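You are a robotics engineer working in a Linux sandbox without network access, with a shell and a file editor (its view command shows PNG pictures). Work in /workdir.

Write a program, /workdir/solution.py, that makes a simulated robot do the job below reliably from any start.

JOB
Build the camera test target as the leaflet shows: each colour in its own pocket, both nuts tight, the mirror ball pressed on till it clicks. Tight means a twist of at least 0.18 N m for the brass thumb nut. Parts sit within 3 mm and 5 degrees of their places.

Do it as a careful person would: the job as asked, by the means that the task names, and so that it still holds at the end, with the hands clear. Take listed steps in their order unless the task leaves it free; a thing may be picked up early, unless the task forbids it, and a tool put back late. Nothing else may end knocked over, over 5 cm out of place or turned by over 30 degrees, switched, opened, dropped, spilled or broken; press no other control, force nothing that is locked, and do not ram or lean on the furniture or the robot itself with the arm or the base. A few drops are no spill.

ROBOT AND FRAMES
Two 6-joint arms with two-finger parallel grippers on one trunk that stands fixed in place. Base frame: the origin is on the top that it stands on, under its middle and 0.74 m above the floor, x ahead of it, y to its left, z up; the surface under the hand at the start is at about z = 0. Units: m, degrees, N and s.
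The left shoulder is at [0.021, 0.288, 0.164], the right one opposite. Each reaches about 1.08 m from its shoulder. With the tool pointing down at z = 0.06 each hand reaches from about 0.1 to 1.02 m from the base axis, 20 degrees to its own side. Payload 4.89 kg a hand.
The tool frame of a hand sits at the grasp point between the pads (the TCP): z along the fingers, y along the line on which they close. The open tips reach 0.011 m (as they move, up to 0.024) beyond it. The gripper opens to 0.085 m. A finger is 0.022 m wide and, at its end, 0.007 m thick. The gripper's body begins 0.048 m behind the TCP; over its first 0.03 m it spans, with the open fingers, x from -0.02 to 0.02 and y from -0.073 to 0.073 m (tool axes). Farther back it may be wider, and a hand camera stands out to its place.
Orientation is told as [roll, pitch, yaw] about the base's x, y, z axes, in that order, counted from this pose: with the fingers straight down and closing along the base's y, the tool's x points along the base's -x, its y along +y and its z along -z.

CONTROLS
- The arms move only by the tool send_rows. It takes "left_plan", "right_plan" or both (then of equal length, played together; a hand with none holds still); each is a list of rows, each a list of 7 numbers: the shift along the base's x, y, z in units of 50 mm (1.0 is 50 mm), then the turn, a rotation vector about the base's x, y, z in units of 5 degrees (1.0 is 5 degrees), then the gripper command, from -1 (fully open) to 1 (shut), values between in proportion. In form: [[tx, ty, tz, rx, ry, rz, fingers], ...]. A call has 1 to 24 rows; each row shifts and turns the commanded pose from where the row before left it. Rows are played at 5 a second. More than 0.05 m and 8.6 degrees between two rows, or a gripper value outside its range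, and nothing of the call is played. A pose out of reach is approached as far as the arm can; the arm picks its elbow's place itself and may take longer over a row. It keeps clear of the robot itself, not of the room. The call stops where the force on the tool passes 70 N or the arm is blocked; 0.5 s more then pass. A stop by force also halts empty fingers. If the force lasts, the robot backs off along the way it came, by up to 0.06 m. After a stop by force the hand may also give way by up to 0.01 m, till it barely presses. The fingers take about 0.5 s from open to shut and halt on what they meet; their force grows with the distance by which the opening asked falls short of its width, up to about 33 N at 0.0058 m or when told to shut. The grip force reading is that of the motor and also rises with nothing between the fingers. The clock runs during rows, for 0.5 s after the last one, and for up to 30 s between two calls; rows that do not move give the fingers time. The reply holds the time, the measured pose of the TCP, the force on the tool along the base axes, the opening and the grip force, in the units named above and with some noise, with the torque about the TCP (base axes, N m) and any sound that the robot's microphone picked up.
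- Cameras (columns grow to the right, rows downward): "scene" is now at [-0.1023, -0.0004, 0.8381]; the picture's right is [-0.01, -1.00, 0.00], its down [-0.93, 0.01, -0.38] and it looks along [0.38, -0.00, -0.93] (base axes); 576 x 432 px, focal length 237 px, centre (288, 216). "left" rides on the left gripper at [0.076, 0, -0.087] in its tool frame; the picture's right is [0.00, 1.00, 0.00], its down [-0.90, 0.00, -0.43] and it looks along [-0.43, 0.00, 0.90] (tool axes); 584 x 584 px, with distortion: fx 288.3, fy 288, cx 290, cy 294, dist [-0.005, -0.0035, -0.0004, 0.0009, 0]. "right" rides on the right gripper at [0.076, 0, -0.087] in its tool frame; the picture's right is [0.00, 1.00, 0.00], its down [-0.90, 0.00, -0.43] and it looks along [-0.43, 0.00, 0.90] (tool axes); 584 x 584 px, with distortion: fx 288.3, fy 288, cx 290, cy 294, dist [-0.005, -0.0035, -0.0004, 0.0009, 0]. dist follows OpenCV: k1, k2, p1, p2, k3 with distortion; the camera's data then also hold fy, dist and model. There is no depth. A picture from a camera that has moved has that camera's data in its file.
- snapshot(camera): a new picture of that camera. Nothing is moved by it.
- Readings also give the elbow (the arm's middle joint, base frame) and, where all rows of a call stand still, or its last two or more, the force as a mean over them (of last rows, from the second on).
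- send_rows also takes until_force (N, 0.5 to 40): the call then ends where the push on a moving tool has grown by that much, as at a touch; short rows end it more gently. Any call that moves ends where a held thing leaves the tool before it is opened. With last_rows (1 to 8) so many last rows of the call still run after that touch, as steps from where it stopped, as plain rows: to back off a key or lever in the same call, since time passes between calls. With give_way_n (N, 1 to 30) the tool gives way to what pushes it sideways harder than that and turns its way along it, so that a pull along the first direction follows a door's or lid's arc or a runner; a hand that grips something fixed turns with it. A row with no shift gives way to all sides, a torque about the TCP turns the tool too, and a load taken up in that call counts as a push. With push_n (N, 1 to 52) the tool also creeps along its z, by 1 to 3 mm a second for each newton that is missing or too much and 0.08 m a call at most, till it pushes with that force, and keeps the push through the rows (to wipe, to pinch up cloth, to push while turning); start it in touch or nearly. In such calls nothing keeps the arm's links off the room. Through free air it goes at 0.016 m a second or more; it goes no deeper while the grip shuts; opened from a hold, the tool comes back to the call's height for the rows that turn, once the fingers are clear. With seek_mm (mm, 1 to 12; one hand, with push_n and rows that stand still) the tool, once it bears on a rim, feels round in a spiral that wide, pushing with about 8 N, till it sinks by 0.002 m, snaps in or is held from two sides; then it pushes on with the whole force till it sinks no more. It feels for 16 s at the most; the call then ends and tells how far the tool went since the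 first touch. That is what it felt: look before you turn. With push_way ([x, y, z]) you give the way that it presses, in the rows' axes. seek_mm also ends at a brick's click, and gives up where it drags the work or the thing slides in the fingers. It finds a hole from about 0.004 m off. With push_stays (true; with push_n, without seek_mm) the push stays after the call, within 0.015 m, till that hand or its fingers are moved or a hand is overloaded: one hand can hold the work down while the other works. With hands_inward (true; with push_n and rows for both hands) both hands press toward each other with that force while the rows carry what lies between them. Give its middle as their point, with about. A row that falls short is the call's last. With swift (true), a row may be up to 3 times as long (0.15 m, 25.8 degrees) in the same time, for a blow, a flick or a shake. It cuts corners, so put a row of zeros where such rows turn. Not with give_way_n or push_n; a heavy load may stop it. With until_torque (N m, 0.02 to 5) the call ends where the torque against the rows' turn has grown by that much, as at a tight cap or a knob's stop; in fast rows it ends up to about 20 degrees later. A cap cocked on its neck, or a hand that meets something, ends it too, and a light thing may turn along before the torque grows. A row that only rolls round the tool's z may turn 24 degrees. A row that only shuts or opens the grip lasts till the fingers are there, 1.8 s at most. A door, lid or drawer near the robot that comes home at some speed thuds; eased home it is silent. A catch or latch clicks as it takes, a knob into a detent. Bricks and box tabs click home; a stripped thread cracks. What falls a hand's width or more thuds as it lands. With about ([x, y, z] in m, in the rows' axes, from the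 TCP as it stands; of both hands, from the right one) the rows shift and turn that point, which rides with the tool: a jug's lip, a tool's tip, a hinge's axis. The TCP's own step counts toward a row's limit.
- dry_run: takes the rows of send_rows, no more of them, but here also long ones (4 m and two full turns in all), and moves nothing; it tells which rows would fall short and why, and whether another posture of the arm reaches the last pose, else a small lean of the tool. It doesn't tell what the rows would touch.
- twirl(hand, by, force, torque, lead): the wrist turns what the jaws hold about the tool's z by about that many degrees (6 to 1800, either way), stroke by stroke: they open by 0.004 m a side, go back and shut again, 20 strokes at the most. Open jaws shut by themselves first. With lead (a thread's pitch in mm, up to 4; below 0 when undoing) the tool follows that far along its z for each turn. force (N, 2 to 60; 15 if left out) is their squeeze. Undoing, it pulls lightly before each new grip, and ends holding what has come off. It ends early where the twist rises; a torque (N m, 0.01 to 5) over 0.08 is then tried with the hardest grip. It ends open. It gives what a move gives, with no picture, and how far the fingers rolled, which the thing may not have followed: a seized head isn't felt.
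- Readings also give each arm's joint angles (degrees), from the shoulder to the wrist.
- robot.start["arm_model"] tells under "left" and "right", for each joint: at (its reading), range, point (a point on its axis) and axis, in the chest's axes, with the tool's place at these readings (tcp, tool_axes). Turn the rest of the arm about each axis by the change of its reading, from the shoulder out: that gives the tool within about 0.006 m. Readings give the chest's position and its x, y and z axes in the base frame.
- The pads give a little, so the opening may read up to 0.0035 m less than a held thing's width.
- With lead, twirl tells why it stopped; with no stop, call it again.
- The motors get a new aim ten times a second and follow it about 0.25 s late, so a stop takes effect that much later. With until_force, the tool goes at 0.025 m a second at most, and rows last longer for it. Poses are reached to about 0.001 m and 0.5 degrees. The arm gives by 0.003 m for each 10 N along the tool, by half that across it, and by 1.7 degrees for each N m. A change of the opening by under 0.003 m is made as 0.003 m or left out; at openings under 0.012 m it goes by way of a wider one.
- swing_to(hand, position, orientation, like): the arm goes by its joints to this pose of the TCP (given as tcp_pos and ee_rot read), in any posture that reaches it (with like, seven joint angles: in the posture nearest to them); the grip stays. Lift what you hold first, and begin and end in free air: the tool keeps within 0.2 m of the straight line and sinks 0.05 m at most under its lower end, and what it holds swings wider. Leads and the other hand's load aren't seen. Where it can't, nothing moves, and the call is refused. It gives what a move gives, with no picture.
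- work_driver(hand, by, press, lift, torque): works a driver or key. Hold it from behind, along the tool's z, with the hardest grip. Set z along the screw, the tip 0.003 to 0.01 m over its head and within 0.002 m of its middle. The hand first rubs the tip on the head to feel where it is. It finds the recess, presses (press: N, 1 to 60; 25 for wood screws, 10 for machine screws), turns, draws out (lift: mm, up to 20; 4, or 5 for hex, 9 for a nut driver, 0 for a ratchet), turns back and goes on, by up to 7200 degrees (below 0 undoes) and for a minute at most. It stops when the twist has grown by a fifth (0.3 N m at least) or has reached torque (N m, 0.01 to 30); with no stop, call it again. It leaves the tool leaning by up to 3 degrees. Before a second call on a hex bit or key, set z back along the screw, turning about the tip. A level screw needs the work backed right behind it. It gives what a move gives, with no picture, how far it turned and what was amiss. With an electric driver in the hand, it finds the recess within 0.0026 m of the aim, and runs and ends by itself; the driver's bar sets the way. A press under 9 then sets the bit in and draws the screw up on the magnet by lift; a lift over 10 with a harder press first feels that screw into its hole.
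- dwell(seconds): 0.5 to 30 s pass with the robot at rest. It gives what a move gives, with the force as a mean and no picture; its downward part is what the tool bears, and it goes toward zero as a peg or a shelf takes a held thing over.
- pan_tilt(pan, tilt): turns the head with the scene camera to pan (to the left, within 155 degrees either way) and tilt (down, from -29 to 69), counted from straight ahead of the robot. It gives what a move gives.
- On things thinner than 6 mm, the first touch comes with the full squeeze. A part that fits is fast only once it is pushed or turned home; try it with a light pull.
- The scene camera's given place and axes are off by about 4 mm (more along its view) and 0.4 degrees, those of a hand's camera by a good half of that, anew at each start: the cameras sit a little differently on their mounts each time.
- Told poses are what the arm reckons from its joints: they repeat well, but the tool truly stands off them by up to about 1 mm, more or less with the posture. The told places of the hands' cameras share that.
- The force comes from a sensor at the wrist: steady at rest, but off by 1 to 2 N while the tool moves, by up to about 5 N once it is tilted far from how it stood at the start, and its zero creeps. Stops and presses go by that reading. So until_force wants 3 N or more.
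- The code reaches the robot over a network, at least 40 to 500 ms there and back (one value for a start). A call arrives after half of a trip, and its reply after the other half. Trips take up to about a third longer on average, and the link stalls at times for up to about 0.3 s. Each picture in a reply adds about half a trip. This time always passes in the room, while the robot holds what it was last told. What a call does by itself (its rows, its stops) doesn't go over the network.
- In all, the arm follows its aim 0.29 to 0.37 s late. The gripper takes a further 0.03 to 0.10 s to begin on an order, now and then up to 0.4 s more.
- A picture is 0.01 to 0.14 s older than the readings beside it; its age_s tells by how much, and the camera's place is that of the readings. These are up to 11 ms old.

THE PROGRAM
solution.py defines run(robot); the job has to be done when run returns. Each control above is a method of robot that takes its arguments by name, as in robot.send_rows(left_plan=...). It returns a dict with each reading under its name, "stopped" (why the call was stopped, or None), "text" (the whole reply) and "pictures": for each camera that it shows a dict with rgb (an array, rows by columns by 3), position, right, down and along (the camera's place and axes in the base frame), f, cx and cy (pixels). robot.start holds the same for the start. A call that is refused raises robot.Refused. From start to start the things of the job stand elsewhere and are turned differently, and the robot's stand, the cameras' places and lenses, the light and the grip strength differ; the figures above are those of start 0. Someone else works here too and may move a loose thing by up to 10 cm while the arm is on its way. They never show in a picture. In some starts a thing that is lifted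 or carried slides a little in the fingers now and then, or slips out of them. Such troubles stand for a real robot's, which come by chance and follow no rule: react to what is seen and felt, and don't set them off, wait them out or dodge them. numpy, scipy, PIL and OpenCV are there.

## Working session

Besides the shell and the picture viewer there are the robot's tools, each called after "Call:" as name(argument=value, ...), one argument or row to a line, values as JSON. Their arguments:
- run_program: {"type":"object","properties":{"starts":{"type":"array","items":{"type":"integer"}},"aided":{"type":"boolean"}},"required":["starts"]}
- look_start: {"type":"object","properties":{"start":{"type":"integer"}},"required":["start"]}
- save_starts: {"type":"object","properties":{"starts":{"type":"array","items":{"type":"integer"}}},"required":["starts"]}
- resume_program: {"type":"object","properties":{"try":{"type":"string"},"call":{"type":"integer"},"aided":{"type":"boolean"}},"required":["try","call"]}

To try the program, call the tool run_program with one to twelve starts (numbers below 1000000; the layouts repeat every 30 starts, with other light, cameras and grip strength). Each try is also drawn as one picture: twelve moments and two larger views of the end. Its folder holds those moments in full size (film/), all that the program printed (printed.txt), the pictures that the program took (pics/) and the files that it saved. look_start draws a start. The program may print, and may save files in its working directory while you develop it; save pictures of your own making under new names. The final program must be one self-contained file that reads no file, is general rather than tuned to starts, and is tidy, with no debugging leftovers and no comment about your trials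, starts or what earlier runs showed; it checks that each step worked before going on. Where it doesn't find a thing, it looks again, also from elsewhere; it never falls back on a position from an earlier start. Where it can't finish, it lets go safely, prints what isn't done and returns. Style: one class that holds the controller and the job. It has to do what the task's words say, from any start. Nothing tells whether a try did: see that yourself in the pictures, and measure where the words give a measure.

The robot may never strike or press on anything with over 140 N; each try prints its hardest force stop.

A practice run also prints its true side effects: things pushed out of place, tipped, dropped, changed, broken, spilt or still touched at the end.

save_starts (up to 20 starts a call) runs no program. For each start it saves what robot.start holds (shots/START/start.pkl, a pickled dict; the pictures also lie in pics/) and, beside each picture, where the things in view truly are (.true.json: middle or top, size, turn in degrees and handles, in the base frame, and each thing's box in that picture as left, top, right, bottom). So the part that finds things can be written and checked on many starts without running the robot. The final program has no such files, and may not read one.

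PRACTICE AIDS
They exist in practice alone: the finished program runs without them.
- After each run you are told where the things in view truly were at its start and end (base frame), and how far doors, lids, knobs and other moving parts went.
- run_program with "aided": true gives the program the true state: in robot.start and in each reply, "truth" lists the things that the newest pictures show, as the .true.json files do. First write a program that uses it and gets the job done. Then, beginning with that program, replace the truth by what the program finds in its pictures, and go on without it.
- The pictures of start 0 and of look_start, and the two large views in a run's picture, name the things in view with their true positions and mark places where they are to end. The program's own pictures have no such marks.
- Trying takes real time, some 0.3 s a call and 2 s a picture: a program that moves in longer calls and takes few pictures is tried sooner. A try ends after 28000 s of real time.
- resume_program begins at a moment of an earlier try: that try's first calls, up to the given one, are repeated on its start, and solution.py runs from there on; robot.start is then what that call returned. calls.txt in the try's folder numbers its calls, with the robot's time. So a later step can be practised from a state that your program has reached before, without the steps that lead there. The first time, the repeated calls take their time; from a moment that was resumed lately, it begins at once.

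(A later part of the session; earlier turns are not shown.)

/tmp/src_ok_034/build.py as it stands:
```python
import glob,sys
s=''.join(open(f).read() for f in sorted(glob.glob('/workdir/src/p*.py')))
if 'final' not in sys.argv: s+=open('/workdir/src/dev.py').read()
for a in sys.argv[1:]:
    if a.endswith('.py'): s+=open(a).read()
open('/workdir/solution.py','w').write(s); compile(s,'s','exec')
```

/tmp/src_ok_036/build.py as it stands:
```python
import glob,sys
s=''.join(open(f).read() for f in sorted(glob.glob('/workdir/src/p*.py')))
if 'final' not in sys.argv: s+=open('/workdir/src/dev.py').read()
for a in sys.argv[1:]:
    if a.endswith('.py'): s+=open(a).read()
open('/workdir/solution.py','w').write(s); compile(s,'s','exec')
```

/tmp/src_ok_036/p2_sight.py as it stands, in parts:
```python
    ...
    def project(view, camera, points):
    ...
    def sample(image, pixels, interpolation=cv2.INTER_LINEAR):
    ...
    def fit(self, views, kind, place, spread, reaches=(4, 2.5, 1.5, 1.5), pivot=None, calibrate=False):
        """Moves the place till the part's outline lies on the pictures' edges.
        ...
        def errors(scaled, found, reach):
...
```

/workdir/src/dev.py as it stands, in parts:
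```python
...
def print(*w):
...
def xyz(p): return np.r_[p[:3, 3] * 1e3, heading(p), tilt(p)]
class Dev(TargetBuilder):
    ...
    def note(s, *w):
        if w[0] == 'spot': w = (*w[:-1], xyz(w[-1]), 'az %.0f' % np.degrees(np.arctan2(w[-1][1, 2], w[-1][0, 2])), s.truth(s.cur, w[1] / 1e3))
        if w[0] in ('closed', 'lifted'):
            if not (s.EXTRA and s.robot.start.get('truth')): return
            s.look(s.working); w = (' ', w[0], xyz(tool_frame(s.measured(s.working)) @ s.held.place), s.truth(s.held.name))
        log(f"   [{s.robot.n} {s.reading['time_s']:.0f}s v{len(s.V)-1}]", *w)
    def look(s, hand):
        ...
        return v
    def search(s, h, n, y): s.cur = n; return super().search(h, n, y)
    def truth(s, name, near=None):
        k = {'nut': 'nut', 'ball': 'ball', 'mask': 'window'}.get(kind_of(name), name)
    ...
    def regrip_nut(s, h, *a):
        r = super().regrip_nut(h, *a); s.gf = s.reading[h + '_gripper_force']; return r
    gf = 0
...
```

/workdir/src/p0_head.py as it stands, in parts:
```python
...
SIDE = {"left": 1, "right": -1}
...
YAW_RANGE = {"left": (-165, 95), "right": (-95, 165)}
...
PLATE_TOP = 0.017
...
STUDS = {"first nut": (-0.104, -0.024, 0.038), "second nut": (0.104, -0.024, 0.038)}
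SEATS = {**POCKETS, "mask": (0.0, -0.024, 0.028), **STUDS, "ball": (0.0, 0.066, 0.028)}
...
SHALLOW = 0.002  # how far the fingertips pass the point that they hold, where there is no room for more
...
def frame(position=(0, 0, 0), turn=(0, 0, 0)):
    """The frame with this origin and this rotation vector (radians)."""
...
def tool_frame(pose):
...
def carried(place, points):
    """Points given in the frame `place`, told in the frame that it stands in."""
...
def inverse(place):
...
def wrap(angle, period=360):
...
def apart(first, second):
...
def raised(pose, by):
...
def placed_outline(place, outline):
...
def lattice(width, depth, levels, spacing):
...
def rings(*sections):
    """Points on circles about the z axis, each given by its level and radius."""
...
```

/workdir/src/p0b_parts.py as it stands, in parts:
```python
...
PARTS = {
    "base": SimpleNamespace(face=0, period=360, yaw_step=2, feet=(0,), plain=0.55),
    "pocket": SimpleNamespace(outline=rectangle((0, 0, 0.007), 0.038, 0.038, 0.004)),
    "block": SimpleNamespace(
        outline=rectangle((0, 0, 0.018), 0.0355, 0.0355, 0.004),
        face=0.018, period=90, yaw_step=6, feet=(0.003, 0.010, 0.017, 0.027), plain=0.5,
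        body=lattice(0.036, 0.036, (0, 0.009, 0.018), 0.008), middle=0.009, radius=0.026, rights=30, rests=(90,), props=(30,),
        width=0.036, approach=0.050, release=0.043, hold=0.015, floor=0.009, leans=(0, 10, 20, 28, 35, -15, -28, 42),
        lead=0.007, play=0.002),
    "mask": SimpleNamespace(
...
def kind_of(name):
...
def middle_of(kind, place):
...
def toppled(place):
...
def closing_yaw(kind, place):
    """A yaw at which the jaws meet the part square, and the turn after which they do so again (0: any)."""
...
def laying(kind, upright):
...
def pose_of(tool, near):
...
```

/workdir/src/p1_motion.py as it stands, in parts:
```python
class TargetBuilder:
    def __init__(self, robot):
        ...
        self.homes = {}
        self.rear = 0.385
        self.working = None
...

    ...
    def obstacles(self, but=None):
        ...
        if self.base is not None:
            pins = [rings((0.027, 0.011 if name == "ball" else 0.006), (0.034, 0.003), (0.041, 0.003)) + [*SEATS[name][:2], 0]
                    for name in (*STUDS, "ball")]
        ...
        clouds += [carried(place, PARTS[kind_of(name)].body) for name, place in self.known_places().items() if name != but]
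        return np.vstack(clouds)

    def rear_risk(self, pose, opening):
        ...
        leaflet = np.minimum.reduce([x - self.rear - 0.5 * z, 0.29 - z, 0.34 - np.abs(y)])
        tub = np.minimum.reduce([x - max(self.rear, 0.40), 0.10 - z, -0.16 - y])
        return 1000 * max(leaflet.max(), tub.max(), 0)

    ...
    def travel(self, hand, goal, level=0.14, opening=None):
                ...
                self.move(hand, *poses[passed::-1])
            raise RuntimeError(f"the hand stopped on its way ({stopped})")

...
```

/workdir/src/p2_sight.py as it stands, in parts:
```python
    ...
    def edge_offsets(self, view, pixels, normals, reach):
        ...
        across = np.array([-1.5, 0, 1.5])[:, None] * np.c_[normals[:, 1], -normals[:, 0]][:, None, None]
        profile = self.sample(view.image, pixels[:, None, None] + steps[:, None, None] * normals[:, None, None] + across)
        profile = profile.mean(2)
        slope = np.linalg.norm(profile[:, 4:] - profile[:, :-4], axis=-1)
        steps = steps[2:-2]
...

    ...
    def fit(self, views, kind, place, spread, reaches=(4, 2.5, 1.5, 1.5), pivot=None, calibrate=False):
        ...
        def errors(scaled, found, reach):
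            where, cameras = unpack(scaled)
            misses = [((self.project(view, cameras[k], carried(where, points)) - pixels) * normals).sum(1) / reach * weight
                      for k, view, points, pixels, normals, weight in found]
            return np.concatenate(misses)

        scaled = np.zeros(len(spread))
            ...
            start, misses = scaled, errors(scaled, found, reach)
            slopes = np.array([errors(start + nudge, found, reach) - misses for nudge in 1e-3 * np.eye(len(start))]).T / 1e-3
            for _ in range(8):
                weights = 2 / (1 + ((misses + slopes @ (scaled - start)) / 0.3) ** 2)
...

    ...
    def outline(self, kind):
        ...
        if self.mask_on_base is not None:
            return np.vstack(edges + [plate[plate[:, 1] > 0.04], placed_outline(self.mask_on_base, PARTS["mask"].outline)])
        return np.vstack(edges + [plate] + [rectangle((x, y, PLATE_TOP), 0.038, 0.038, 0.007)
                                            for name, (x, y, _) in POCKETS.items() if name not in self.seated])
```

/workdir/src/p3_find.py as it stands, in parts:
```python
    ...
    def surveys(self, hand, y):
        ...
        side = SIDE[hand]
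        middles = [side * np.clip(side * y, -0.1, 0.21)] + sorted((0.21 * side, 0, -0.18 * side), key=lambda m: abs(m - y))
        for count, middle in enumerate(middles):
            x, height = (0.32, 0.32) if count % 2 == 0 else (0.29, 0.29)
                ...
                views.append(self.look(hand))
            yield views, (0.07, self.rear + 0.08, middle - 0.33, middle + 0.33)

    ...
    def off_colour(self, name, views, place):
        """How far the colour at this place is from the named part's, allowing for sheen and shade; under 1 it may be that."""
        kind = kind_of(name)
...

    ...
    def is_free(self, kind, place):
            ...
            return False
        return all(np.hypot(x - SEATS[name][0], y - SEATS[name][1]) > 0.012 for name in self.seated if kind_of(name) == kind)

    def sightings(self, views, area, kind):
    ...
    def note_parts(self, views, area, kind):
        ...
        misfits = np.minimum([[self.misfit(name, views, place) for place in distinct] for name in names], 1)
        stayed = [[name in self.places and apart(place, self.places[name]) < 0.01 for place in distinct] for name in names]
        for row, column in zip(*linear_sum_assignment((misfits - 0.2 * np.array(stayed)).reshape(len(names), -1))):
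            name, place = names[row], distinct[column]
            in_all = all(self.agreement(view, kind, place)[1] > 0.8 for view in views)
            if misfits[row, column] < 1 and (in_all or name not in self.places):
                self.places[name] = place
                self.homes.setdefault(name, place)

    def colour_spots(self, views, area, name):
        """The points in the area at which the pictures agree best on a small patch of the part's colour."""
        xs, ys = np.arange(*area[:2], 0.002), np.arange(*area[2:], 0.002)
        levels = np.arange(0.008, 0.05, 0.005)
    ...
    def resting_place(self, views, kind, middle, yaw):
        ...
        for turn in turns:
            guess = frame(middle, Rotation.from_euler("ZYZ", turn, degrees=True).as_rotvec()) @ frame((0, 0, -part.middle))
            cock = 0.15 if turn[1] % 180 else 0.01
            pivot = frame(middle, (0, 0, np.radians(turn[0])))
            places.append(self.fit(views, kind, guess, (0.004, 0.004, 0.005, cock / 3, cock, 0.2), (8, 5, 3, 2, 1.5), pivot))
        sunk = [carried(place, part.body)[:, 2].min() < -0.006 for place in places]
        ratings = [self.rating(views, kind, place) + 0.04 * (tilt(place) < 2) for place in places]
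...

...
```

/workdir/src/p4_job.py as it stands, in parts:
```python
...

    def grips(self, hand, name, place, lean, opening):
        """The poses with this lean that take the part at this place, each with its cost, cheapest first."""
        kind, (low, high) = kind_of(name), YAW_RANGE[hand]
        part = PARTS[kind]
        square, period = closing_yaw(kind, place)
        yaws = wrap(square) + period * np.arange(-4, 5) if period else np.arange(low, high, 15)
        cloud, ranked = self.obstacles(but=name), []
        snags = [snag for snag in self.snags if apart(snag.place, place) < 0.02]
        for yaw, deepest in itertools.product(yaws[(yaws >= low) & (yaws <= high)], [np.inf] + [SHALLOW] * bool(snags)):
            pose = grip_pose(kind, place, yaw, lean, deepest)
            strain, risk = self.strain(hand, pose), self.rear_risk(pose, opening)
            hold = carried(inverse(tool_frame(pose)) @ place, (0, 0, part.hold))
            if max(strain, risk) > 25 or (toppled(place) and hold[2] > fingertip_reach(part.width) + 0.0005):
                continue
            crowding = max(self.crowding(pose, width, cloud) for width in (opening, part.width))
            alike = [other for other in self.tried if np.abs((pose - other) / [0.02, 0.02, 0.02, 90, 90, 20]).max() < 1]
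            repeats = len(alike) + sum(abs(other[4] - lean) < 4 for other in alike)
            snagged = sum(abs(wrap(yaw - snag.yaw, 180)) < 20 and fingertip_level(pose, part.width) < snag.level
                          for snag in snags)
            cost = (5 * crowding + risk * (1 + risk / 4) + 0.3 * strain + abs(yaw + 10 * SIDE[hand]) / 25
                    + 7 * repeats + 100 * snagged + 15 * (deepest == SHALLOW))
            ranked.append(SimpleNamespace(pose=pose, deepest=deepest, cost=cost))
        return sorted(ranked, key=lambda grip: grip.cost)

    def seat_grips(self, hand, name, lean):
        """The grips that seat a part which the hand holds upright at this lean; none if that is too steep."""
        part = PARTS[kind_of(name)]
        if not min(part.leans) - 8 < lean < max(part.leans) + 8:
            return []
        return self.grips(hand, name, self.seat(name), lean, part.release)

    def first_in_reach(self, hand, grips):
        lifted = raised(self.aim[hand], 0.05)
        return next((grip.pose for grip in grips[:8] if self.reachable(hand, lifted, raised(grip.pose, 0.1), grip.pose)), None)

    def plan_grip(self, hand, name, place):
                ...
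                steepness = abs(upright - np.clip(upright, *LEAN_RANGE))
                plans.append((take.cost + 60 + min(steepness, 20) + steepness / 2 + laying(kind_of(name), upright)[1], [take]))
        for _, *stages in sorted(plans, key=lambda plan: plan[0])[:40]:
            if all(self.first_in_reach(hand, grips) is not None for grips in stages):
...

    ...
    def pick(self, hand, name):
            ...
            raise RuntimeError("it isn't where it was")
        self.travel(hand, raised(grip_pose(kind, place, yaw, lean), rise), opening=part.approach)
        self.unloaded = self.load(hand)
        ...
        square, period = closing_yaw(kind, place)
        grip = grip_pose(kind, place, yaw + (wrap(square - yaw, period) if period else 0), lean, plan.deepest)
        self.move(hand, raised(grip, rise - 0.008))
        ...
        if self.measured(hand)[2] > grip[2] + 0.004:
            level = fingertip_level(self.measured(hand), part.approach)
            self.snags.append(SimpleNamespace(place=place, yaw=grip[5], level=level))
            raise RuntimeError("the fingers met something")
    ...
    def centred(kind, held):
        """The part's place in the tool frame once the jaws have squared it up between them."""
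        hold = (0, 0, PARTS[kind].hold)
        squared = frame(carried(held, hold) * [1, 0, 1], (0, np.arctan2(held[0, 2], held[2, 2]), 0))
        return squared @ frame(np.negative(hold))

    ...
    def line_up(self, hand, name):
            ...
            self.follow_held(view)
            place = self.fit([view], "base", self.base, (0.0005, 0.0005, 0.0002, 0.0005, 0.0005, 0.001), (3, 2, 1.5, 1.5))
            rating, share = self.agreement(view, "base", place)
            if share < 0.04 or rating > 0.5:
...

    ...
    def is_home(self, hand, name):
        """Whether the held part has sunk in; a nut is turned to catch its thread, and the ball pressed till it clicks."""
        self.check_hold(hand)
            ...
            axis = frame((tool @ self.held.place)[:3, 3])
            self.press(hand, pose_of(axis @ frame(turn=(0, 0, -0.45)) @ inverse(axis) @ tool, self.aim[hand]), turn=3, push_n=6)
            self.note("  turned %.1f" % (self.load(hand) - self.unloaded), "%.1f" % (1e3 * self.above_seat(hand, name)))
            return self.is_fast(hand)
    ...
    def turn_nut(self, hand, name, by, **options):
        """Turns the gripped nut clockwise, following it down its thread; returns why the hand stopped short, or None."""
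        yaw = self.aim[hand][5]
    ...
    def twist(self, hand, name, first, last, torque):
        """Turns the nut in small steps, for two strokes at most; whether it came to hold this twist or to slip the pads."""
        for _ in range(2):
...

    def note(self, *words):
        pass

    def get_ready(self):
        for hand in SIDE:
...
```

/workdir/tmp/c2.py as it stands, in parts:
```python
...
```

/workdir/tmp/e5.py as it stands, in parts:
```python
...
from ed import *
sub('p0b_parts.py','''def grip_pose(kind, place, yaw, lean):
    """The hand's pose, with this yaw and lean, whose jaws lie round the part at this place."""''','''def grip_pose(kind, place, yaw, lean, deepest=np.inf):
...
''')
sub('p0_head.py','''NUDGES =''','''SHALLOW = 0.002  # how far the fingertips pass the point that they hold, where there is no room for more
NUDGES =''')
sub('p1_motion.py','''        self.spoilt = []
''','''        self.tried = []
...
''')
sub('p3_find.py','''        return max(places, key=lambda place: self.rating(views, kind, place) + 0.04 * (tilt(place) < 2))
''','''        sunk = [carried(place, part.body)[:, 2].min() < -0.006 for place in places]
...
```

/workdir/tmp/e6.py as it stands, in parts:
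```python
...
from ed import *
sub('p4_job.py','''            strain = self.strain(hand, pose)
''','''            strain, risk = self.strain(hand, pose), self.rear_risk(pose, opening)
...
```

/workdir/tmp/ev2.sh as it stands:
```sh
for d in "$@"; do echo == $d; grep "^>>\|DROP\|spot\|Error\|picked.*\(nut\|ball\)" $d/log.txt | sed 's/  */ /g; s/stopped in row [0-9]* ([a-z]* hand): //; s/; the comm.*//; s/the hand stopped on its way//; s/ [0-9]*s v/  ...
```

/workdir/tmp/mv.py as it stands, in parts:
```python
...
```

```bash
cd /workdir; for s in 105 106; do echo == $s; grep "^>>\|DROP\|spot\|picked" runs/042_start$s/log.txt | sed -n '/picked True ball/,$p' | sed 's/  */ /g; s/stopped in row [0-9]* ([a-z]* hand): //; s/; the comm.*//; s/the hand stopped on its way//; s/ [0-9]*s v/ v/; s/spot \[[^]]*\]/spot/; s/picked True/pick/; s/\(\.[0-9]\)[0-9]\([] ]\)/\1\2/g' | grep -v "(dropped)" | cut -c1-120 | head -32; done; python3 tmp/mv.py runs/042*
```

```text
== 105
 [593 v119] pick ball left [242.2 295.3 4. 0.0 0.2 ] pose [-15.7 90.3] 0.0388
 [599 v120] DROP ball [242.0 293.2 167.3] T(242 295 f4 y-90 t0)
 [624 v126] spot 0.1 [242.3 295.2 3.9 -0.0 0.1] az 173 T(242 295 f4 y-90 t0)
 [644 v129] pick ball left [241.9 295.2 4.0 -0. 0.1] pose [-15.9 90. ] 0.0388
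 [650 v130] DROP ball [298.7 149.7 166.5] T(485 120 f-16 y13 t77)
 [672 v136] spot 0.0 [495.2 90.8 9.4 106.9 76.0] az 108 T(485 120 f-16 y13 t77)
>> ball: it is out of reach
>> ball: no place to look from is in reach
 [699 v144] spot 0.0 [495.4 90.9 9.5 106.8 76.3] az 108 T(485 120 f-16 y13 t77)
>> ball: it is out of reach
 [726 v150] spot 0.0 [495.3 90.8 9.3 106.9 76. ] az 109 T(485 120 f-16 y13 t77)
>> ball: it is out of reach
>> ball: no place to look from is in reach
 [753 v158] spot 0.0 [495.4 91.0 9.2 110.0 75.8 ] az 109 T(485 120 f-16 y13 t77)
>> ball: it is out of reach
 [779 v164] spot 0.0 [495.2 90.8 9.4 106.8 76.0] az 108 T(485 120 f-16 y13 t77)
>> ball: it is out of reach
>> ball: no place to look from is in reach
 [806 v172] spot 0.0 [495.2 90.9 9.4 106.8 76.1] az 108 T(485 120 f-16 y13 t77)
>> ball: it is out of reach
>> ball: no place to look from is in reach
 [838 v180] spot 0.0 [495.2 91.0 9.3 109.8 76.1] az 108 T(485 120 f-16 y13 t77)
>> ball: it is out of reach
>> ball: no place to look from is in reach
>> ball: no place to look from is in reach
 [878 v192] spot 1.0 [349.5 112.4 11.0 95.7 81.5] az 96 T(485 120 f-16 y13 t77)
 [899 v199] spot 1.1 [ 331. 68.8 28.7 -103.3 110.5] az 77 T(485 120 f-16 y13 t77)
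>> ball: it isn't to be seen within reach
 [930 v208] spot 0.0 [495.4 90.9 9.2 106.9 75.9] az 109 T(485 120 f-16 y13 t77)
>> ball: it is out of reach
>> ball: no place to look from is in reach
 [957 v216] spot 0.0 [495.4 91.0 9.4 106.9 75.9] az 109 T(485 120 f-16 y13 t77)
== 106
 [711 v156] pick ball left [213.8 253.8 14.0 122.2 77.1] pose [ 18.1 -57.4] 0.0392
>> ball: it has to be set upright first
 [717 v157] DROP ball [292.6 333.1 120.8] T(191 403 f-8 y33 t78)
 [737 v163] spot 0.1 [173.8 429.7 14.7 -55.3 77.9] az -56 T(191 403 f-8 y33 t78)
 [759 v166] pick ball left [173.7 428.9 14.9 -55.3 78. ] pose [ 62.1 -55.5] 0.0389
 [765 v167] DROP ball [263.0 181.4 166.2] T(281 183 f-5 y51 t84)
 [785 v173] spot 0.2 [261.7 204.7 15.0 -43.8 74.3] az -43 T(281 183 f-5 y51 t84)
>> ball: the fingers met something
 [819 v182] spot 0.2 [255.4 199.3 18.5 -33.0 79.4] az -33 T(281 183 f-5 y51 t84)
>> ball: the fingers met something
 [851 v191] spot 0.1 [258.4 202.8 19.1 -39.0 78.9] az -39 T(281 183 f-5 y51 t84)
>> ball: the fingers met something
 [886 v200] spot 0.1 [256.6 201.4 22.7 -31.2 84.0] az -36 T(281 183 f-5 y51 t84)
>> ball: the fingers met something
 [920 v209] spot 0.1 [256.6 201.5 22.8 -41.4 84.5] az -36 T(281 183 f-5 y51 t84)
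>> ball: the fingers met something
 [952 v218] spot 0.1 [257.2 201.9 20.4 -35.8 80.9] az -37 T(281 183 f-5 y51 t84)
>> ball: the fingers met something
 [984 v227] spot 0.2 [255.2 198.7 17.7 -31.8 78.1] az -32 T(281 183 f-5 y51 t84)
>> ball: the fingers met something
 [1017 v236] spot 0.1 [257.3 202.3 20.6 -36.4 81. ] az -37 T(281 183 f-5 y51 t84)
>> ball: the fingers met something
 [1049 v245] spot 0.2 [260.3 203.7 15.8 -42.3 74.4] az -41 T(281 183 f-5 y51 t84)
>> ball: the fingers met something
 [1088 v254] spot 0.2 [255.1 194.9 11.4 -26.4 69.0] az -27 T(281 183 f-5 y51 t84)
>> ball: the fingers met something
 [1120 v263] spot 0.2 [258.1 202.6 18.9 -38.7 78.8 ] az -38 T(281 183 f-5 y51 t84)
>> ball: the fingers met something
 [1153 v272] spot 0.2 [258.6 203.0 19.0 -39.6 81.1] az -40 T(281 183 f-5 y51 t84)
>> ball: the fingers met something
>> Stopped: the ball isn't in its place. Not done: the mirror ball pressed on.
runs/042_start104 {'block tray': ('v92', 7, 0)}
```

```bash
cd /workdir && python3 tmp/up.py tmp/a.png 1 2 runs/042_start106/v174.png runs/042_start106/v175.png runs/042_start106/v176.png; cat > tmp/t6.py <<'E'
exec(open('/workdir/tmp/off.py').read())
j=job('runs/042_start106')
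s=j.V[-1]['state']
for t,n in zip(s['tried'][-12:],s['snags'][-12:]): print(t*[1e3,1e3,1e3,1,1,1], '%.1f %.1f'%(n.level*1e3, fingertip_level(t,.039)*1e3), middle_of('ball',n.place)*1e3)
E
python3 tmp/t6.py
```

```text
[295.39 173.31  34.16   0.    35.55 -43.04] 12.2 9.2 [203.08 202.17  45.14]
[293.48 174.5   34.5    0.    26.73 -33.11] 32.2 9.2 [290.29 176.81  27.4 ]
[294.8  173.62  34.79   0.    35.55 -38.76] 30.3 9.8 [290.48 176.76  26.97]
[292.89 175.42  35.85   0.    17.91 -35.75] 32.1 10.7 [290.65 176.43  27.07]
[293.77 174.48  35.     0.    26.73 -36.11] 30.2 9.7 [290.78 176.57  27.16]
[294.82 174.    34.54   0.    35.55 -36.7 ] 30.5 9.6 [290.4  176.53  26.72]
[291.19 176.04  35.44   0.     9.09 -32.3 ] 32.0 11.2 [290.66 176.51  27.4 ]
[294.61 174.    34.73   0.    35.55 -37.21] 31.0 9.8 [290.64 177.    27.24]
[294.98 173.48  34.85   0.    35.55 -41.18] 31.8 9.9 [290.1  177.34  27.18]
[293.7  174.98  34.79   0.    26.73 -27.33] 31.5 9.5 [290.07 176.89  27.23]
[292.68 175.33  35.83   0.    17.91 -38.43] 28.6 10.7 [290.36 176.67  27.2 ]
[290.36 176.22  34.75   0.     0.27 -40.25] 30.3 11.9 [290.47 176.6   26.9 ]
```

View /workdir/tmp/a.png

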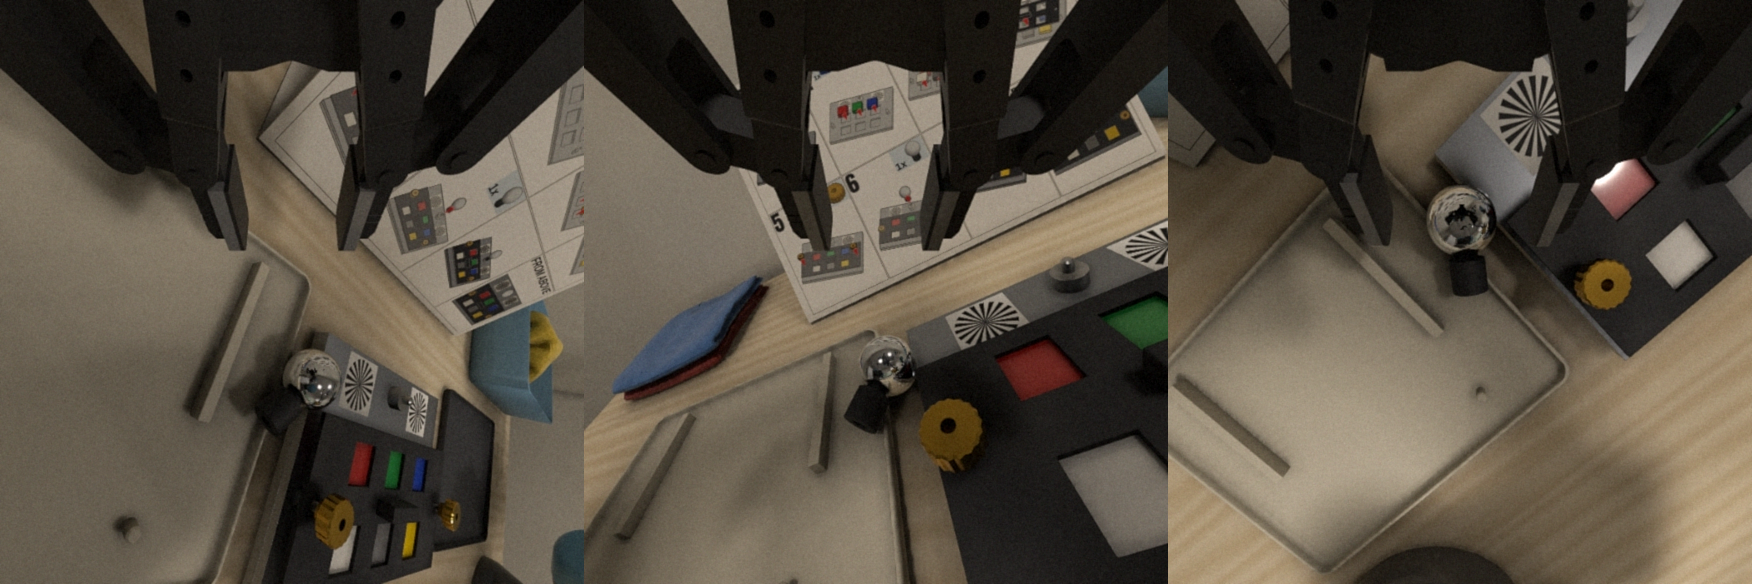

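```bash
cd /workdir && cat > tmp/e7.py <<'E'
import sys; sys.path.insert(0,'/workdir/tmp')
from ed import *
between('p4_job.py','''    def grips(self''','''    def seat_grips(''','''    def grips(self, hand, name, place, lean, opening):
        """The grips with this lean that take the part at this place, cheapest first.

        Where the part lies on its side or the fingers have met something, cramped grips are offered too:
        shallow ones with the jaws barely open and, for the ball, ones that aren't square to its stem.
        """
        kind, (low, high) = kind_of(name), YAW_RANGE[hand]
        part = PARTS[kind]
        square, period = closing_yaw(kind, place)
        yaws = wrap(square) + period * np.arange(-4, 5) if period else np.arange(low, high, 15)
        snags = [snag for snag in self.snags if apart(snag.place, place) < 0.02]
        styles = [(opening, np.inf, 0)]
        if snags or toppled(place):
            skews = (0, 28, -28) if kind == "ball" and period else (0,)
            styles += [(part.width + 0.007, SHALLOW, skew) for skew in skews]
        cloud, ranked = self.obstacles(but=name), []
        for yaw, (gap, deepest, skew) in itertools.product(yaws, styles):
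            pose = grip_pose(kind, place, yaw + skew, lean, deepest)
            strain, risk = self.strain(hand, pose), self.rear_risk(pose, gap)
            hold = carried(inverse(tool_frame(pose)) @ place, (0, 0, part.hold))
            if (not low <= pose[5] <= high or max(strain, risk) > 25
                    or (toppled(place) and hold[2] > fingertip_reach(part.width) + 0.0005)):
                continue
            crowding = max(self.crowding(pose, width, cloud) for width in (gap, part.width))
            alike = [other for other in self.tried if np.abs((pose - other) / [0.02, 0.02, 0.02, 90, 90, 20]).max() < 1]
            repeats = len(alike) + sum(abs(other[4] - lean) < 4 for other in alike)
            snagged = sum(snag.gap <= gap and abs(wrap(pose[5] - snag.yaw, 180)) < 18
                          and fingertip_level(pose, part.width) < snag.level for snag in snags)
            cost = (5 * crowding + risk * (1 + risk / 4) + 0.3 * strain + abs(pose[5] + 10 * SIDE[hand]) / 25
                    + 7 * repeats + 100 * snagged + 25 * (deepest == SHALLOW) + abs(skew))
            ranked.append(SimpleNamespace(pose=pose, gap=gap, deepest=deepest, skew=skew, cost=cost))
        return sorted(ranked, key=lambda grip: grip.cost)

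''')
sub('p4_job.py','lean), rise), opening=part.approach)','lean), rise), opening=plan.gap)')
sub('p4_job.py','wrap(square - yaw, period)','wrap(square + plan.skew - yaw, period)')
sub('p4_job.py','''fingertip_level(self.measured(hand), part.approach)
            self.snags.append(SimpleNamespace(place=place, yaw=grip[5], level=level))''','''fingertip_level(self.measured(hand), plan.gap)
            self.snags.append(SimpleNamespace(place=place, gap=plan.gap, yaw=grip[5], level=level))''')
sub('p4_job.py','''        """The part's place in the tool frame once the jaws have squared it up between them."""''','''        """The part's place in the tool frame once the jaws have centred it and, unless it is the ball, squared it up."""''')
sub('p4_job.py','''        return squared @ frame(np.negative(hold))''','''        roll = -np.arcsin(held[1, 2]) if kind == "ball" else 0
        return squared @ frame(turn=(roll, 0, 0)) @ frame(np.negative(hold))''')
sub('p3_find.py','''                self.places[name] = place
                self.homes.setdefault(name, place)

    def search(''','''                self.places[name] = place
                self.homes.setdefault(name, place)
                if abs(place[1, 3]) < 0.17:
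                    self.rear = max(self.rear, carried(place, PARTS[kind_of(name)].body)[:, 0].max())

    def search(''')
sub('p3_find.py','self.rear + 0.08, middle','self.rear + 0.08 + 0.025 * count, middle')
E
python3 tmp/e7.py && python3 tmp/resume.py runs/042_start106 173 tmp/c2.py
```

```text
call 785
```

Call:
resume_program(
  try="042_start106",
  call=785,
  aided=true,
)

```text
start 106: the program ran to its end; ended at 1283 s after 139 calls; force stops 0; side effects: tg ball is still touched; picture: runs/043_start106/film.png
truly, at the start (base frame, m): target base middle [0.242, 0.041, 0.02], turned -89.0 degrees; red block middle [0.223, -0.26, 0.013], turned -90.0 degrees; green block middle [0.303, -0.336, 0.013], turned -90.0 degrees; blue block middle [0.223, -0.184, 0.013], turned -90.0 degrees; white block middle [0.303, -0.26, 0.013], turned -90.0 degrees; grey block middle [0.223, -0.336, 0.013], turned -90.0 degrees; yellow block middle [0.303, -0.184, 0.013], turned -90.0 degrees; window mask middle [0.314, 0.366, 0.024], turned -103.0 degrees; brass thumb nut middle [0.196, 0.39, 0.012], turned -90.0 degrees; brass thumb nut middle [0.196, 0.32, 0.012], turned -90.0 degrees; mirror ball middle [0.192, 0.245, 0.035], turned -90.0 degrees; yellow t-shirt middle [0.518, -0.371, 0.036], its own corners (two of the hem, then the upper outer ends) [[0.439, -0.375, 0.005], [0.511, -0.367, 0.005], [0.567, -0.469, 0.005], [0.463, -0.294, 0.005]], the middle of its top edge [0.602, -0.394, 0.009], 20% lying open; blue washing tub middle [0.515, -0.38, 0.043], turned -90.0 degrees; target leaflet middle [0.534, 0.07, 0.133], turned -88.0 degrees; folded blue t-shirt middle [0.535, 0.485, 0.031], turned -89.0 degrees; block tray middle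 [0.263, -0.26, 0.006], turned -90.0 degrees
truly, at the end (base frame, m): target base middle [0.242, 0.042, 0.02], turned -89.0 degrees; red block middle [0.245, 0.098, 0.019], turned -89.0 degrees; green block middle [0.246, 0.042, 0.019], turned -89.0 degrees; blue block middle [0.247, -0.015, 0.019], turned -89.0 degrees; white block middle [0.189, 0.097, 0.019], turned -89.0 degrees; grey block middle [0.19, 0.041, 0.019], turned -89.0 degrees; yellow block middle [0.191, -0.015, 0.019], turned -89.0 degrees; window mask middle [0.218, 0.04, 0.038], turned 91.0 degrees; brass thumb nut middle [0.216, 0.145, 0.046], turned -98.0 degrees; brass thumb nut middle [0.22, -0.063, 0.046], turned -63.0 degrees; mirror ball middle [0.281, 0.183, 0.041], turned 52.0 degrees; mask tray middle [0.262, 0.318, 0.008], turned -90.0 degrees; target leaflet middle [0.534, 0.07, 0.133], turned -88.0 degrees; folded blue t-shirt middle [0.535, 0.485, 0.031], turned -89.0 degrees; yellow t-shirt middle [0.518, -0.371, 0.036], its own corners (two of the hem, then the upper outer ends) [[0.439, -0.375, 0.005], [0.511, -0.367, 0.005], [0.567, -0.469, 0.005], [0.463, -0.294, 0.005]], the middle of its top edge [0.602, -0.394, 0.009], 20% lying open; blue washing tub middle [0.515, -0.38, 0.043], turned -90.0 degrees
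CRASH
```

```bash
cd /workdir && N=30 bash tmp/ev2.sh runs/043_start106; python3 tmp/resume.py runs/042_start105 136 tmp/c2.py
```

```text
== runs/043_start106
 [805 v5] spot 0.2 [254.6 198.3 16.2 -31.3 77.3] az -32 T(281 183 f-5 y51 t84)
>> ball: the fingers met something
 [843 v14] spot 0.2 [255.5 199.8 19.2 -34.2 80.7] az -34 T(281 183 f-5 y51 t84)
>> ball: the fingers met something
 [875 v23] spot 0.1 [257.0 201.4 22.3 -32.5 83.5 ] az -36 T(281 183 f-5 y51 t84)
>> ball: the fingers met something
 [908 v32] spot 0.2 [258.2 202.9 19.0 -38.8 79.0] az -39 T(281 183 f-5 y51 t84)
 [924 v35] pick ball left [256.4 201.0 23.0 -38.4 84.8] pose [27. -8.] 0.0375
>> ball: it has to be set upright first
 raise RuntimeError("its seat is out of reach" if grips else "it has to be set upright first")
RuntimeError: it has to be set upright first
 for grip in self.grips(hand, held.name, levelled(spot), lean, part.release):
AttributeError: 'types.SimpleNamespace' object has no attribute 'gap'
>> CRASH
call 672
```

```bash
cd /workdir && sed -i '1i j.snags = []' tmp/c2.py && python3 tmp/resume.py runs/042_start105 136 tmp/c2.py
```

```text
call 672
```

Call:
resume_program(
  try="042_start105",
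  call=672,
  aided=true,
)

```text
start 105: the program ran to its end; ended at 1178 s after 95 calls; force stops 0; side effects: none; picture: runs/044_start105/film.png
truly, at the start (base frame, m): target base middle [0.267, 0.079, 0.02], turned -97.0 degrees; red block middle [0.281, -0.209, 0.013], turned -87.0 degrees; green block middle [0.365, -0.281, 0.013], turned -87.0 degrees; blue block middle [0.277, -0.134, 0.013], turned -87.0 degrees; white block middle [0.361, -0.205, 0.013], turned -87.0 degrees; grey block middle [0.285, -0.285, 0.013], turned -87.0 degrees; yellow block middle [0.357, -0.13, 0.013], turned -87.0 degrees; window mask middle [0.363, 0.396, 0.025], turned -104.0 degrees; brass thumb nut middle [0.246, 0.44, 0.012], turned -90.0 degrees; brass thumb nut middle [0.246, 0.37, 0.012], turned -90.0 degrees; mirror ball middle [0.242, 0.295, 0.035], turned -90.0 degrees; yellow t-shirt middle [0.568, -0.321, 0.036], its own corners (two of the hem, then the upper outer ends) [[0.489, -0.325, 0.005], [0.561, -0.317, 0.005], [0.617, -0.419, 0.005], [0.513, -0.244, 0.005]], the middle of its top edge [0.652, -0.344, 0.009], 20% lying open; blue washing tub middle [0.565, -0.33, 0.043], turned -90.0 degrees; folded blue t-shirt middle [0.585, 0.535, 0.031], turned -89.0 degrees; target leaflet middle [0.617, 0.051, 0.133], turned -90.0 degrees; folded red t-shirt middle [0.595, 0.539, 0.01], turned -91.0 degrees
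truly, at the end (base frame, m): target base middle [0.266, 0.079, 0.02], turned -97.0 degrees; red block middle [0.276, 0.135, 0.019], turned -97.0 degrees; green block middle [0.27, 0.078, 0.019], turned -96.0 degrees; blue block middle [0.264, 0.023, 0.019], turned -97.0 degrees; white block middle [0.221, 0.141, 0.019], turned 173.0 degrees; grey block middle [0.215, 0.085, 0.019], turned -96.0 degrees; yellow block middle [0.209, 0.029, 0.019], turned -97.0 degrees; window mask middle [0.243, 0.081, 0.038], turned 83.0 degrees; brass thumb nut middle [0.231, -0.022, 0.046], turned -154.0 degrees; brass thumb nut middle [0.254, 0.185, 0.046], turned -131.0 degrees; mirror ball middle [0.332, 0.071, 0.059], turned 52.0 degrees; target leaflet middle [0.617, 0.051, 0.133], turned -90.0 degrees; block tray middle [0.321, -0.207, 0.006], turned -87.0 degrees; mask tray middle [0.31, 0.365, 0.008], turned -90.0 degrees; yellow t-shirt middle [0.568, -0.321, 0.036], its own corners (two of the hem, then the upper outer ends) [[0.489, -0.325, 0.005], [0.561, -0.317, 0.005], [0.617, -0.419, 0.005], [0.513, -0.244, 0.005]], the middle of its top edge [0.652, -0.344, 0.009], 20% lying open; blue washing tub middle [0.565, -0.33, 0.043], turned -90.0 degrees
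```

```bash
cd /workdir && N=30 bash tmp/ev2.sh runs/044_start105; python3 tmp/mv.py runs/044_start105
```

```text
== runs/044_start105
 [693 v5] spot 0.0 [495.1 90.7 9.5 106.9 75.9] az 109 T(485 120 f-16 y13 t77)
 [710 v8] pick ball left [495.2 90.5 10.2 106.7 76.9] pose [-35.1 -72. ] 0.0396
>> ball: it has to be set upright first
 [734 v14] spot 0.1 [370.4 420.2 3.8 0.4 0.2] az 14 T(370 420 f4 y53 t0)
 [751 v17] pick ball left [370.9 420.4 3.9 0.4 0.1] pose [-10. -15.1] 0.0393
```

```bash
cd /workdir && grep -h HEARD runs/03[3-9]*/log.txt runs/04*/log.txt | sed 's/.*HEARD [0-9]*//' | sort | uniq -c; cat > tmp/e8.py <<'E'
import sys,re; sys.path.insert(0,'/workdir/tmp')
from ed import *
for f in ('p3_find.py','p4_job.py'):
    p='/workdir/src/'+f; s=open(p).read(); s=re.sub(r'\n *self\.note\(.*','',s); open(p,'w').write(s)
sub('p4_job.py','''    def note(self, *words):
        pass

''','')
sub('dev.py','''        if w[0] == 'spot': w = (*w[:-1], xyz(w[-1]), 'az %.0f' % np.degrees(np.arctan2(w[-1][1, 2], w[-1][0, 2])), s.truth(s.cur, w[1] / 1e3))
        if w[0] in ('closed', 'lifted'):
            if not (s.EXTRA and s.robot.start.get('truth')): return
            s.look(s.working); w = (' ', w[0], xyz(tool_frame(s.measured(s.working)) @ s.held.place), s.truth(s.held.name))
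''','')
sub('dev.py','''    def search(s, h, n, y): s.cur = n; return super().search(h, n, y)
''','''    def examine(s, h, n, spot):
        super().examine(h, n, spot); p = s.places.get(n)
        s.note('spot', spot * 1e3, *(['-'] if p is None else [xyz(p), 'az %.0f' % np.degrees(np.arctan2(p[1, 2], p[0, 2]))]), s.truth(n, spot))
    def load(s, h): s.lastload = super().load(h); return s.lastload
    def is_fast(s, h):
        r = super().is_fast(h); s.note('  pull %.1f' % (s.lastload - s.unloaded), r); return r
    def turn_nut(s, h, *a, **k):
        r = super().turn_nut(h, *a, **k); s.tw.append(round(s.reading[h + '_torque'][2] - s.t0, 2)); return r
    def twist(s, h, n, *a):
        s.tw = []; r = super().twist(h, n, *a); s.note(n, s.tw); return r
''')
sub('dev.py',"s.gf = s.reading[h + '_gripper_force']; return r","s.gf = s.reading[h + '_gripper_force']; s.t0 = r; s.tw.append('|'); return r")
sub('dev.py',"    gf = 0\n","    gf = 0; tw = []\n")
E
python3 tmp/e8.py; python3 src/build.py final; awk 'length>120{print FILENAME":"FNR": "length}' src/p*.py | tr '\n' ' '; python3 -m pyflakes solution.py 2>&1 | head; grep -c "" solution.py; for n in $(grep -o "def [a-z_]*" solution.py | cut -c5-) $(grep -o "^[A-Z_]* =" solution.py | cut -d' ' -f1); do c=$(grep -c "\b$n\b" solution.py); [ $c -lt 2 ] && echo unused $n; done
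```

```text
     30  ['heard: snap']
src/p0b_parts.py:14: 126 src/p1_motion.py:96: 126 src/p1_motion.py:99: 123 src/p2_sight.py:73: 121 src/p2_sight.py:116: 123 src/p2_sight.py:134: 125 src/p2_sight.py:211: 123 src/p3_find.py:61: 123 src/p3_find.py:155: 126 src/p3_find.py:179: 125 src/p3_find.py:196: 123 src/p3_find.py:236: 123 src/p3_find.py:239: 125 src/p4_job.py:45: 127 src/p4_job.py:59: 127 src/p4_job.py:95: 122 src/p4_job.py:128: 121 src/p4_job.py:193: 122 src/p4_job.py:230: 122 src/p4_job.py:236: 128 src/p4_job.py:394: 121 src/p4_job.py:408: 124 
python3.13: No module named pyflakes
1524
unused __init__
```

```bash
cd /workdir && cat > tmp/e9.py <<'E'
import sys,re; sys.path.insert(0,'/workdir/tmp')
from ed import *
sub('p0b_parts.py','''feet=(0.003, 0.010, 0.017, 0.027), plain=0.5,
        body=lattice(0.036, 0.036, (0, 0.009, 0.018), 0.008), middle=0.009, radius=0.026, rights=30, rests=(90,), props=(30,),
''','''feet=(0.003, 0.010, 0.017, 0.027), plain=0.5,
        body=lattice(0.036, 0.036, (0, 0.009, 0.018), 0.008),
        middle=0.009, radius=0.026, rights=30, rests=(90,), props=(30,),
''')
between('p1_motion.py','''            pins = [rings(''','''        return np.vstack(clouds)''','''            fixed = [lattice(0.236, 0.18, (PLATE_TOP - 0.003,), 0.014)]
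            for name, collar in (*((nut, 0.006) for nut in STUDS), ("ball", 0.011)):
                fixed.append(rings((0.027, collar), (0.034, 0.003), (0.041, 0.003)) + [*SEATS[name][:2], 0])
            clouds.append(carried(self.base, np.vstack(fixed)))
        clouds += [carried(place, PARTS[kind_of(name)].body)
                   for name, place in self.known_places().items() if name != but]
''')
sub('p1_motion.py','self.rear = 0.385','self.rear = WORK_DEPTH')
sub('p1_motion.py','max(self.rear, 0.40)','max(self.rear, WORK_DEPTH + 0.015)')
sub('p0_head.py','''GIVE =''','''WORK_DEPTH = 0.385  # beyond this x the hand stays high, unless things seen there show that there is room
GIVE =''')
sub('p2_sight.py','''        profile = self.sample(view.image, pixels[:, None, None] + steps[:, None, None] * normals[:, None, None] + across)
        profile = profile.mean(2)
''','''        lines = pixels[:, None, None] + steps[:, None, None] * normals[:, None, None] + across
        profile = self.sample(view.image, lines).mean(2)
''')
sub('p2_sight.py','''            misses = [((self.project(view, cameras[k], carried(where, points)) - pixels) * normals).sum(1) / reach * weight
                      for k, view, points, pixels, normals, weight in found]
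            return np.concatenate(misses)
''','''            misses = [((self.project(view, cameras[k], carried(where, points)) - pixels) * normals).sum(1) * weight
                      for k, view, points, pixels, normals, weight in found]
            return np.concatenate(misses) / reach
''')
sub('p2_sight.py','''            slopes = np.array([errors(start + nudge, found, reach) - misses for nudge in 1e-3 * np.eye(len(start))]).T / 1e-3
''','''            nudged = np.array([errors(start + nudge, found, reach) for nudge in 1e-3 * np.eye(len(start))])
            slopes = (nudged - misses).T / 1e-3
''')
sub('p2_sight.py','''            return np.vstack(edges + [plate[plate[:, 1] > 0.04], placed_outline(self.mask_on_base, PARTS["mask"].outline)])
''','''            mask = placed_outline(self.mask_on_base, PARTS["mask"].outline)
            return np.vstack(edges + [plate[plate[:, 1] > 0.04], mask])
''')
sub('p3_find.py','''        middles = [side * np.clip(side * y, -0.1, 0.21)] + sorted((0.21 * side, 0, -0.18 * side), key=lambda m: abs(m - y))
        for count, middle in enumerate(middles):''','''        others = sorted((0.21 * side, 0, -0.18 * side), key=lambda other: abs(other - y))
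        for count, middle in enumerate([side * np.clip(side * y, -0.1, 0.21), *others]):''')
sub('p3_find.py','''"""How far the colour at this place is from the named part's, allowing for sheen and shade; under 1 it may be that."""''','''"""How far the colour here is from the named part's, allowing for sheen and shade; under 1 it may be that."""''')
sub('p3_find.py','''        return all(np.hypot(x - SEATS[name][0], y - SEATS[name][1]) > 0.012 for name in self.seated if kind_of(name) == kind)
''','''        return all(apart(place, self.seat(name)) > 0.012 for name in self.seated if kind_of(name) == kind)
''')
sub('p3_find.py','''        stayed = [[name in self.places and apart(place, self.places[name]) < 0.01 for place in distinct] for name in names]
''','''        stayed = [[name in self.places and apart(place, self.places[name]) < 0.01 for place in distinct]
                  for name in names]
''')
sub('p3_find.py','''            guess = frame(middle, Rotation.from_euler("ZYZ", turn, degrees=True).as_rotvec()) @ frame((0, 0, -part.middle))
''','''            turned = frame(middle, Rotation.from_euler("ZYZ", turn, degrees=True).as_rotvec())
''')
sub('p3_find.py','''            places.append(self.fit(views, kind, guess, (0.004, 0.004, 0.005, cock / 3, cock, 0.2), (8, 5, 3, 2, 1.5), pivot))
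''','''            places.append(self.fit(views, kind, turned @ frame((0, 0, -part.middle)),
                                   (0.004, 0.004, 0.005, cock / 3, cock, 0.2), (8, 5, 3, 2, 1.5), pivot))
''')
sub('p4_job.py','''        return next((grip.pose for grip in grips[:8] if self.reachable(hand, lifted, raised(grip.pose, 0.1), grip.pose)), None)
''','''        poses = (grip.pose for grip in grips[:8])
        return next((pose for pose in poses if self.reachable(hand, lifted, raised(pose, 0.1), pose)), None)
''')
sub('p4_job.py','''                plans.append((take.cost + 60 + min(steepness, 20) + steepness / 2 + laying(kind_of(name), upright)[1], [take]))
''','''                detour = 60 + min(steepness, 20) + steepness / 2 + laying(kind_of(name), upright)[1]
                plans.append((take.cost + detour, [take]))
''')
sub('p4_job.py','''        grip = grip_pose(kind, place, yaw + (wrap(square + plan.skew - yaw, period) if period else 0), lean, plan.deepest)
''','''        yaw += wrap(square + plan.skew - yaw, period) if period else 0
        grip = grip_pose(kind, place, yaw, lean, plan.deepest)
''')
sub('p4_job.py','yaw=grip[5], level=level','yaw=yaw, level=level')
sub('p4_job.py','''"""The part's place in the tool frame once the jaws have centred it and, unless it is the ball, squared it up."""''','''"""The part's place in the tool frame once the jaws have centred it and, but for the ball, squared it up."""''')
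sub('p4_job.py','''            place = self.fit([view], "base", self.base, (0.0005, 0.0005, 0.0002, 0.0005, 0.0005, 0.001), (3, 2, 1.5, 1.5))
''','''            spread = (0.0005, 0.0005, 0.0002, 0.0005, 0.0005, 0.001)
            place = self.fit([view], "base", self.base, spread, (3, 2, 1.5, 1.5))
''')
sub('p4_job.py','''"""Whether the held part has sunk in; a nut is turned to catch its thread, and the ball pressed till it clicks."""''','''"""Whether the held part has sunk in; a nut is turned to catch its thread, the ball pressed till it clicks."""''')
sub('p4_job.py','''            self.press(hand, pose_of(axis @ frame(turn=(0, 0, -0.45)) @ inverse(axis) @ tool, self.aim[hand]), turn=3, push_n=6)
''','''            turned = axis @ frame(turn=(0, 0, -0.45)) @ inverse(axis) @ tool
            self.press(hand, pose_of(turned, self.aim[hand]), turn=3, push_n=6)
''')
sub('p4_job.py','''"""Turns the gripped nut clockwise, following it down its thread; returns why the hand stopped short, or None."""''','''"""Turns the gripped nut clockwise, following its thread; returns why the hand stopped short, or None."""''')
sub('p4_job.py','''"""Turns the nut in small steps, for two strokes at most; whether it came to hold this twist or to slip the pads."""''','''"""Turns the nut in small steps, two strokes at most; whether it came to hold this twist or slip the pads."""''')
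E
python3 tmp/e9.py; awk 'length>120{print FILENAME":"FNR": "length}' src/p*.py; python3 src/build.py; rm -rf /tmp/src_045; cp -r src /tmp/src_045
```

```text
(no output)
```

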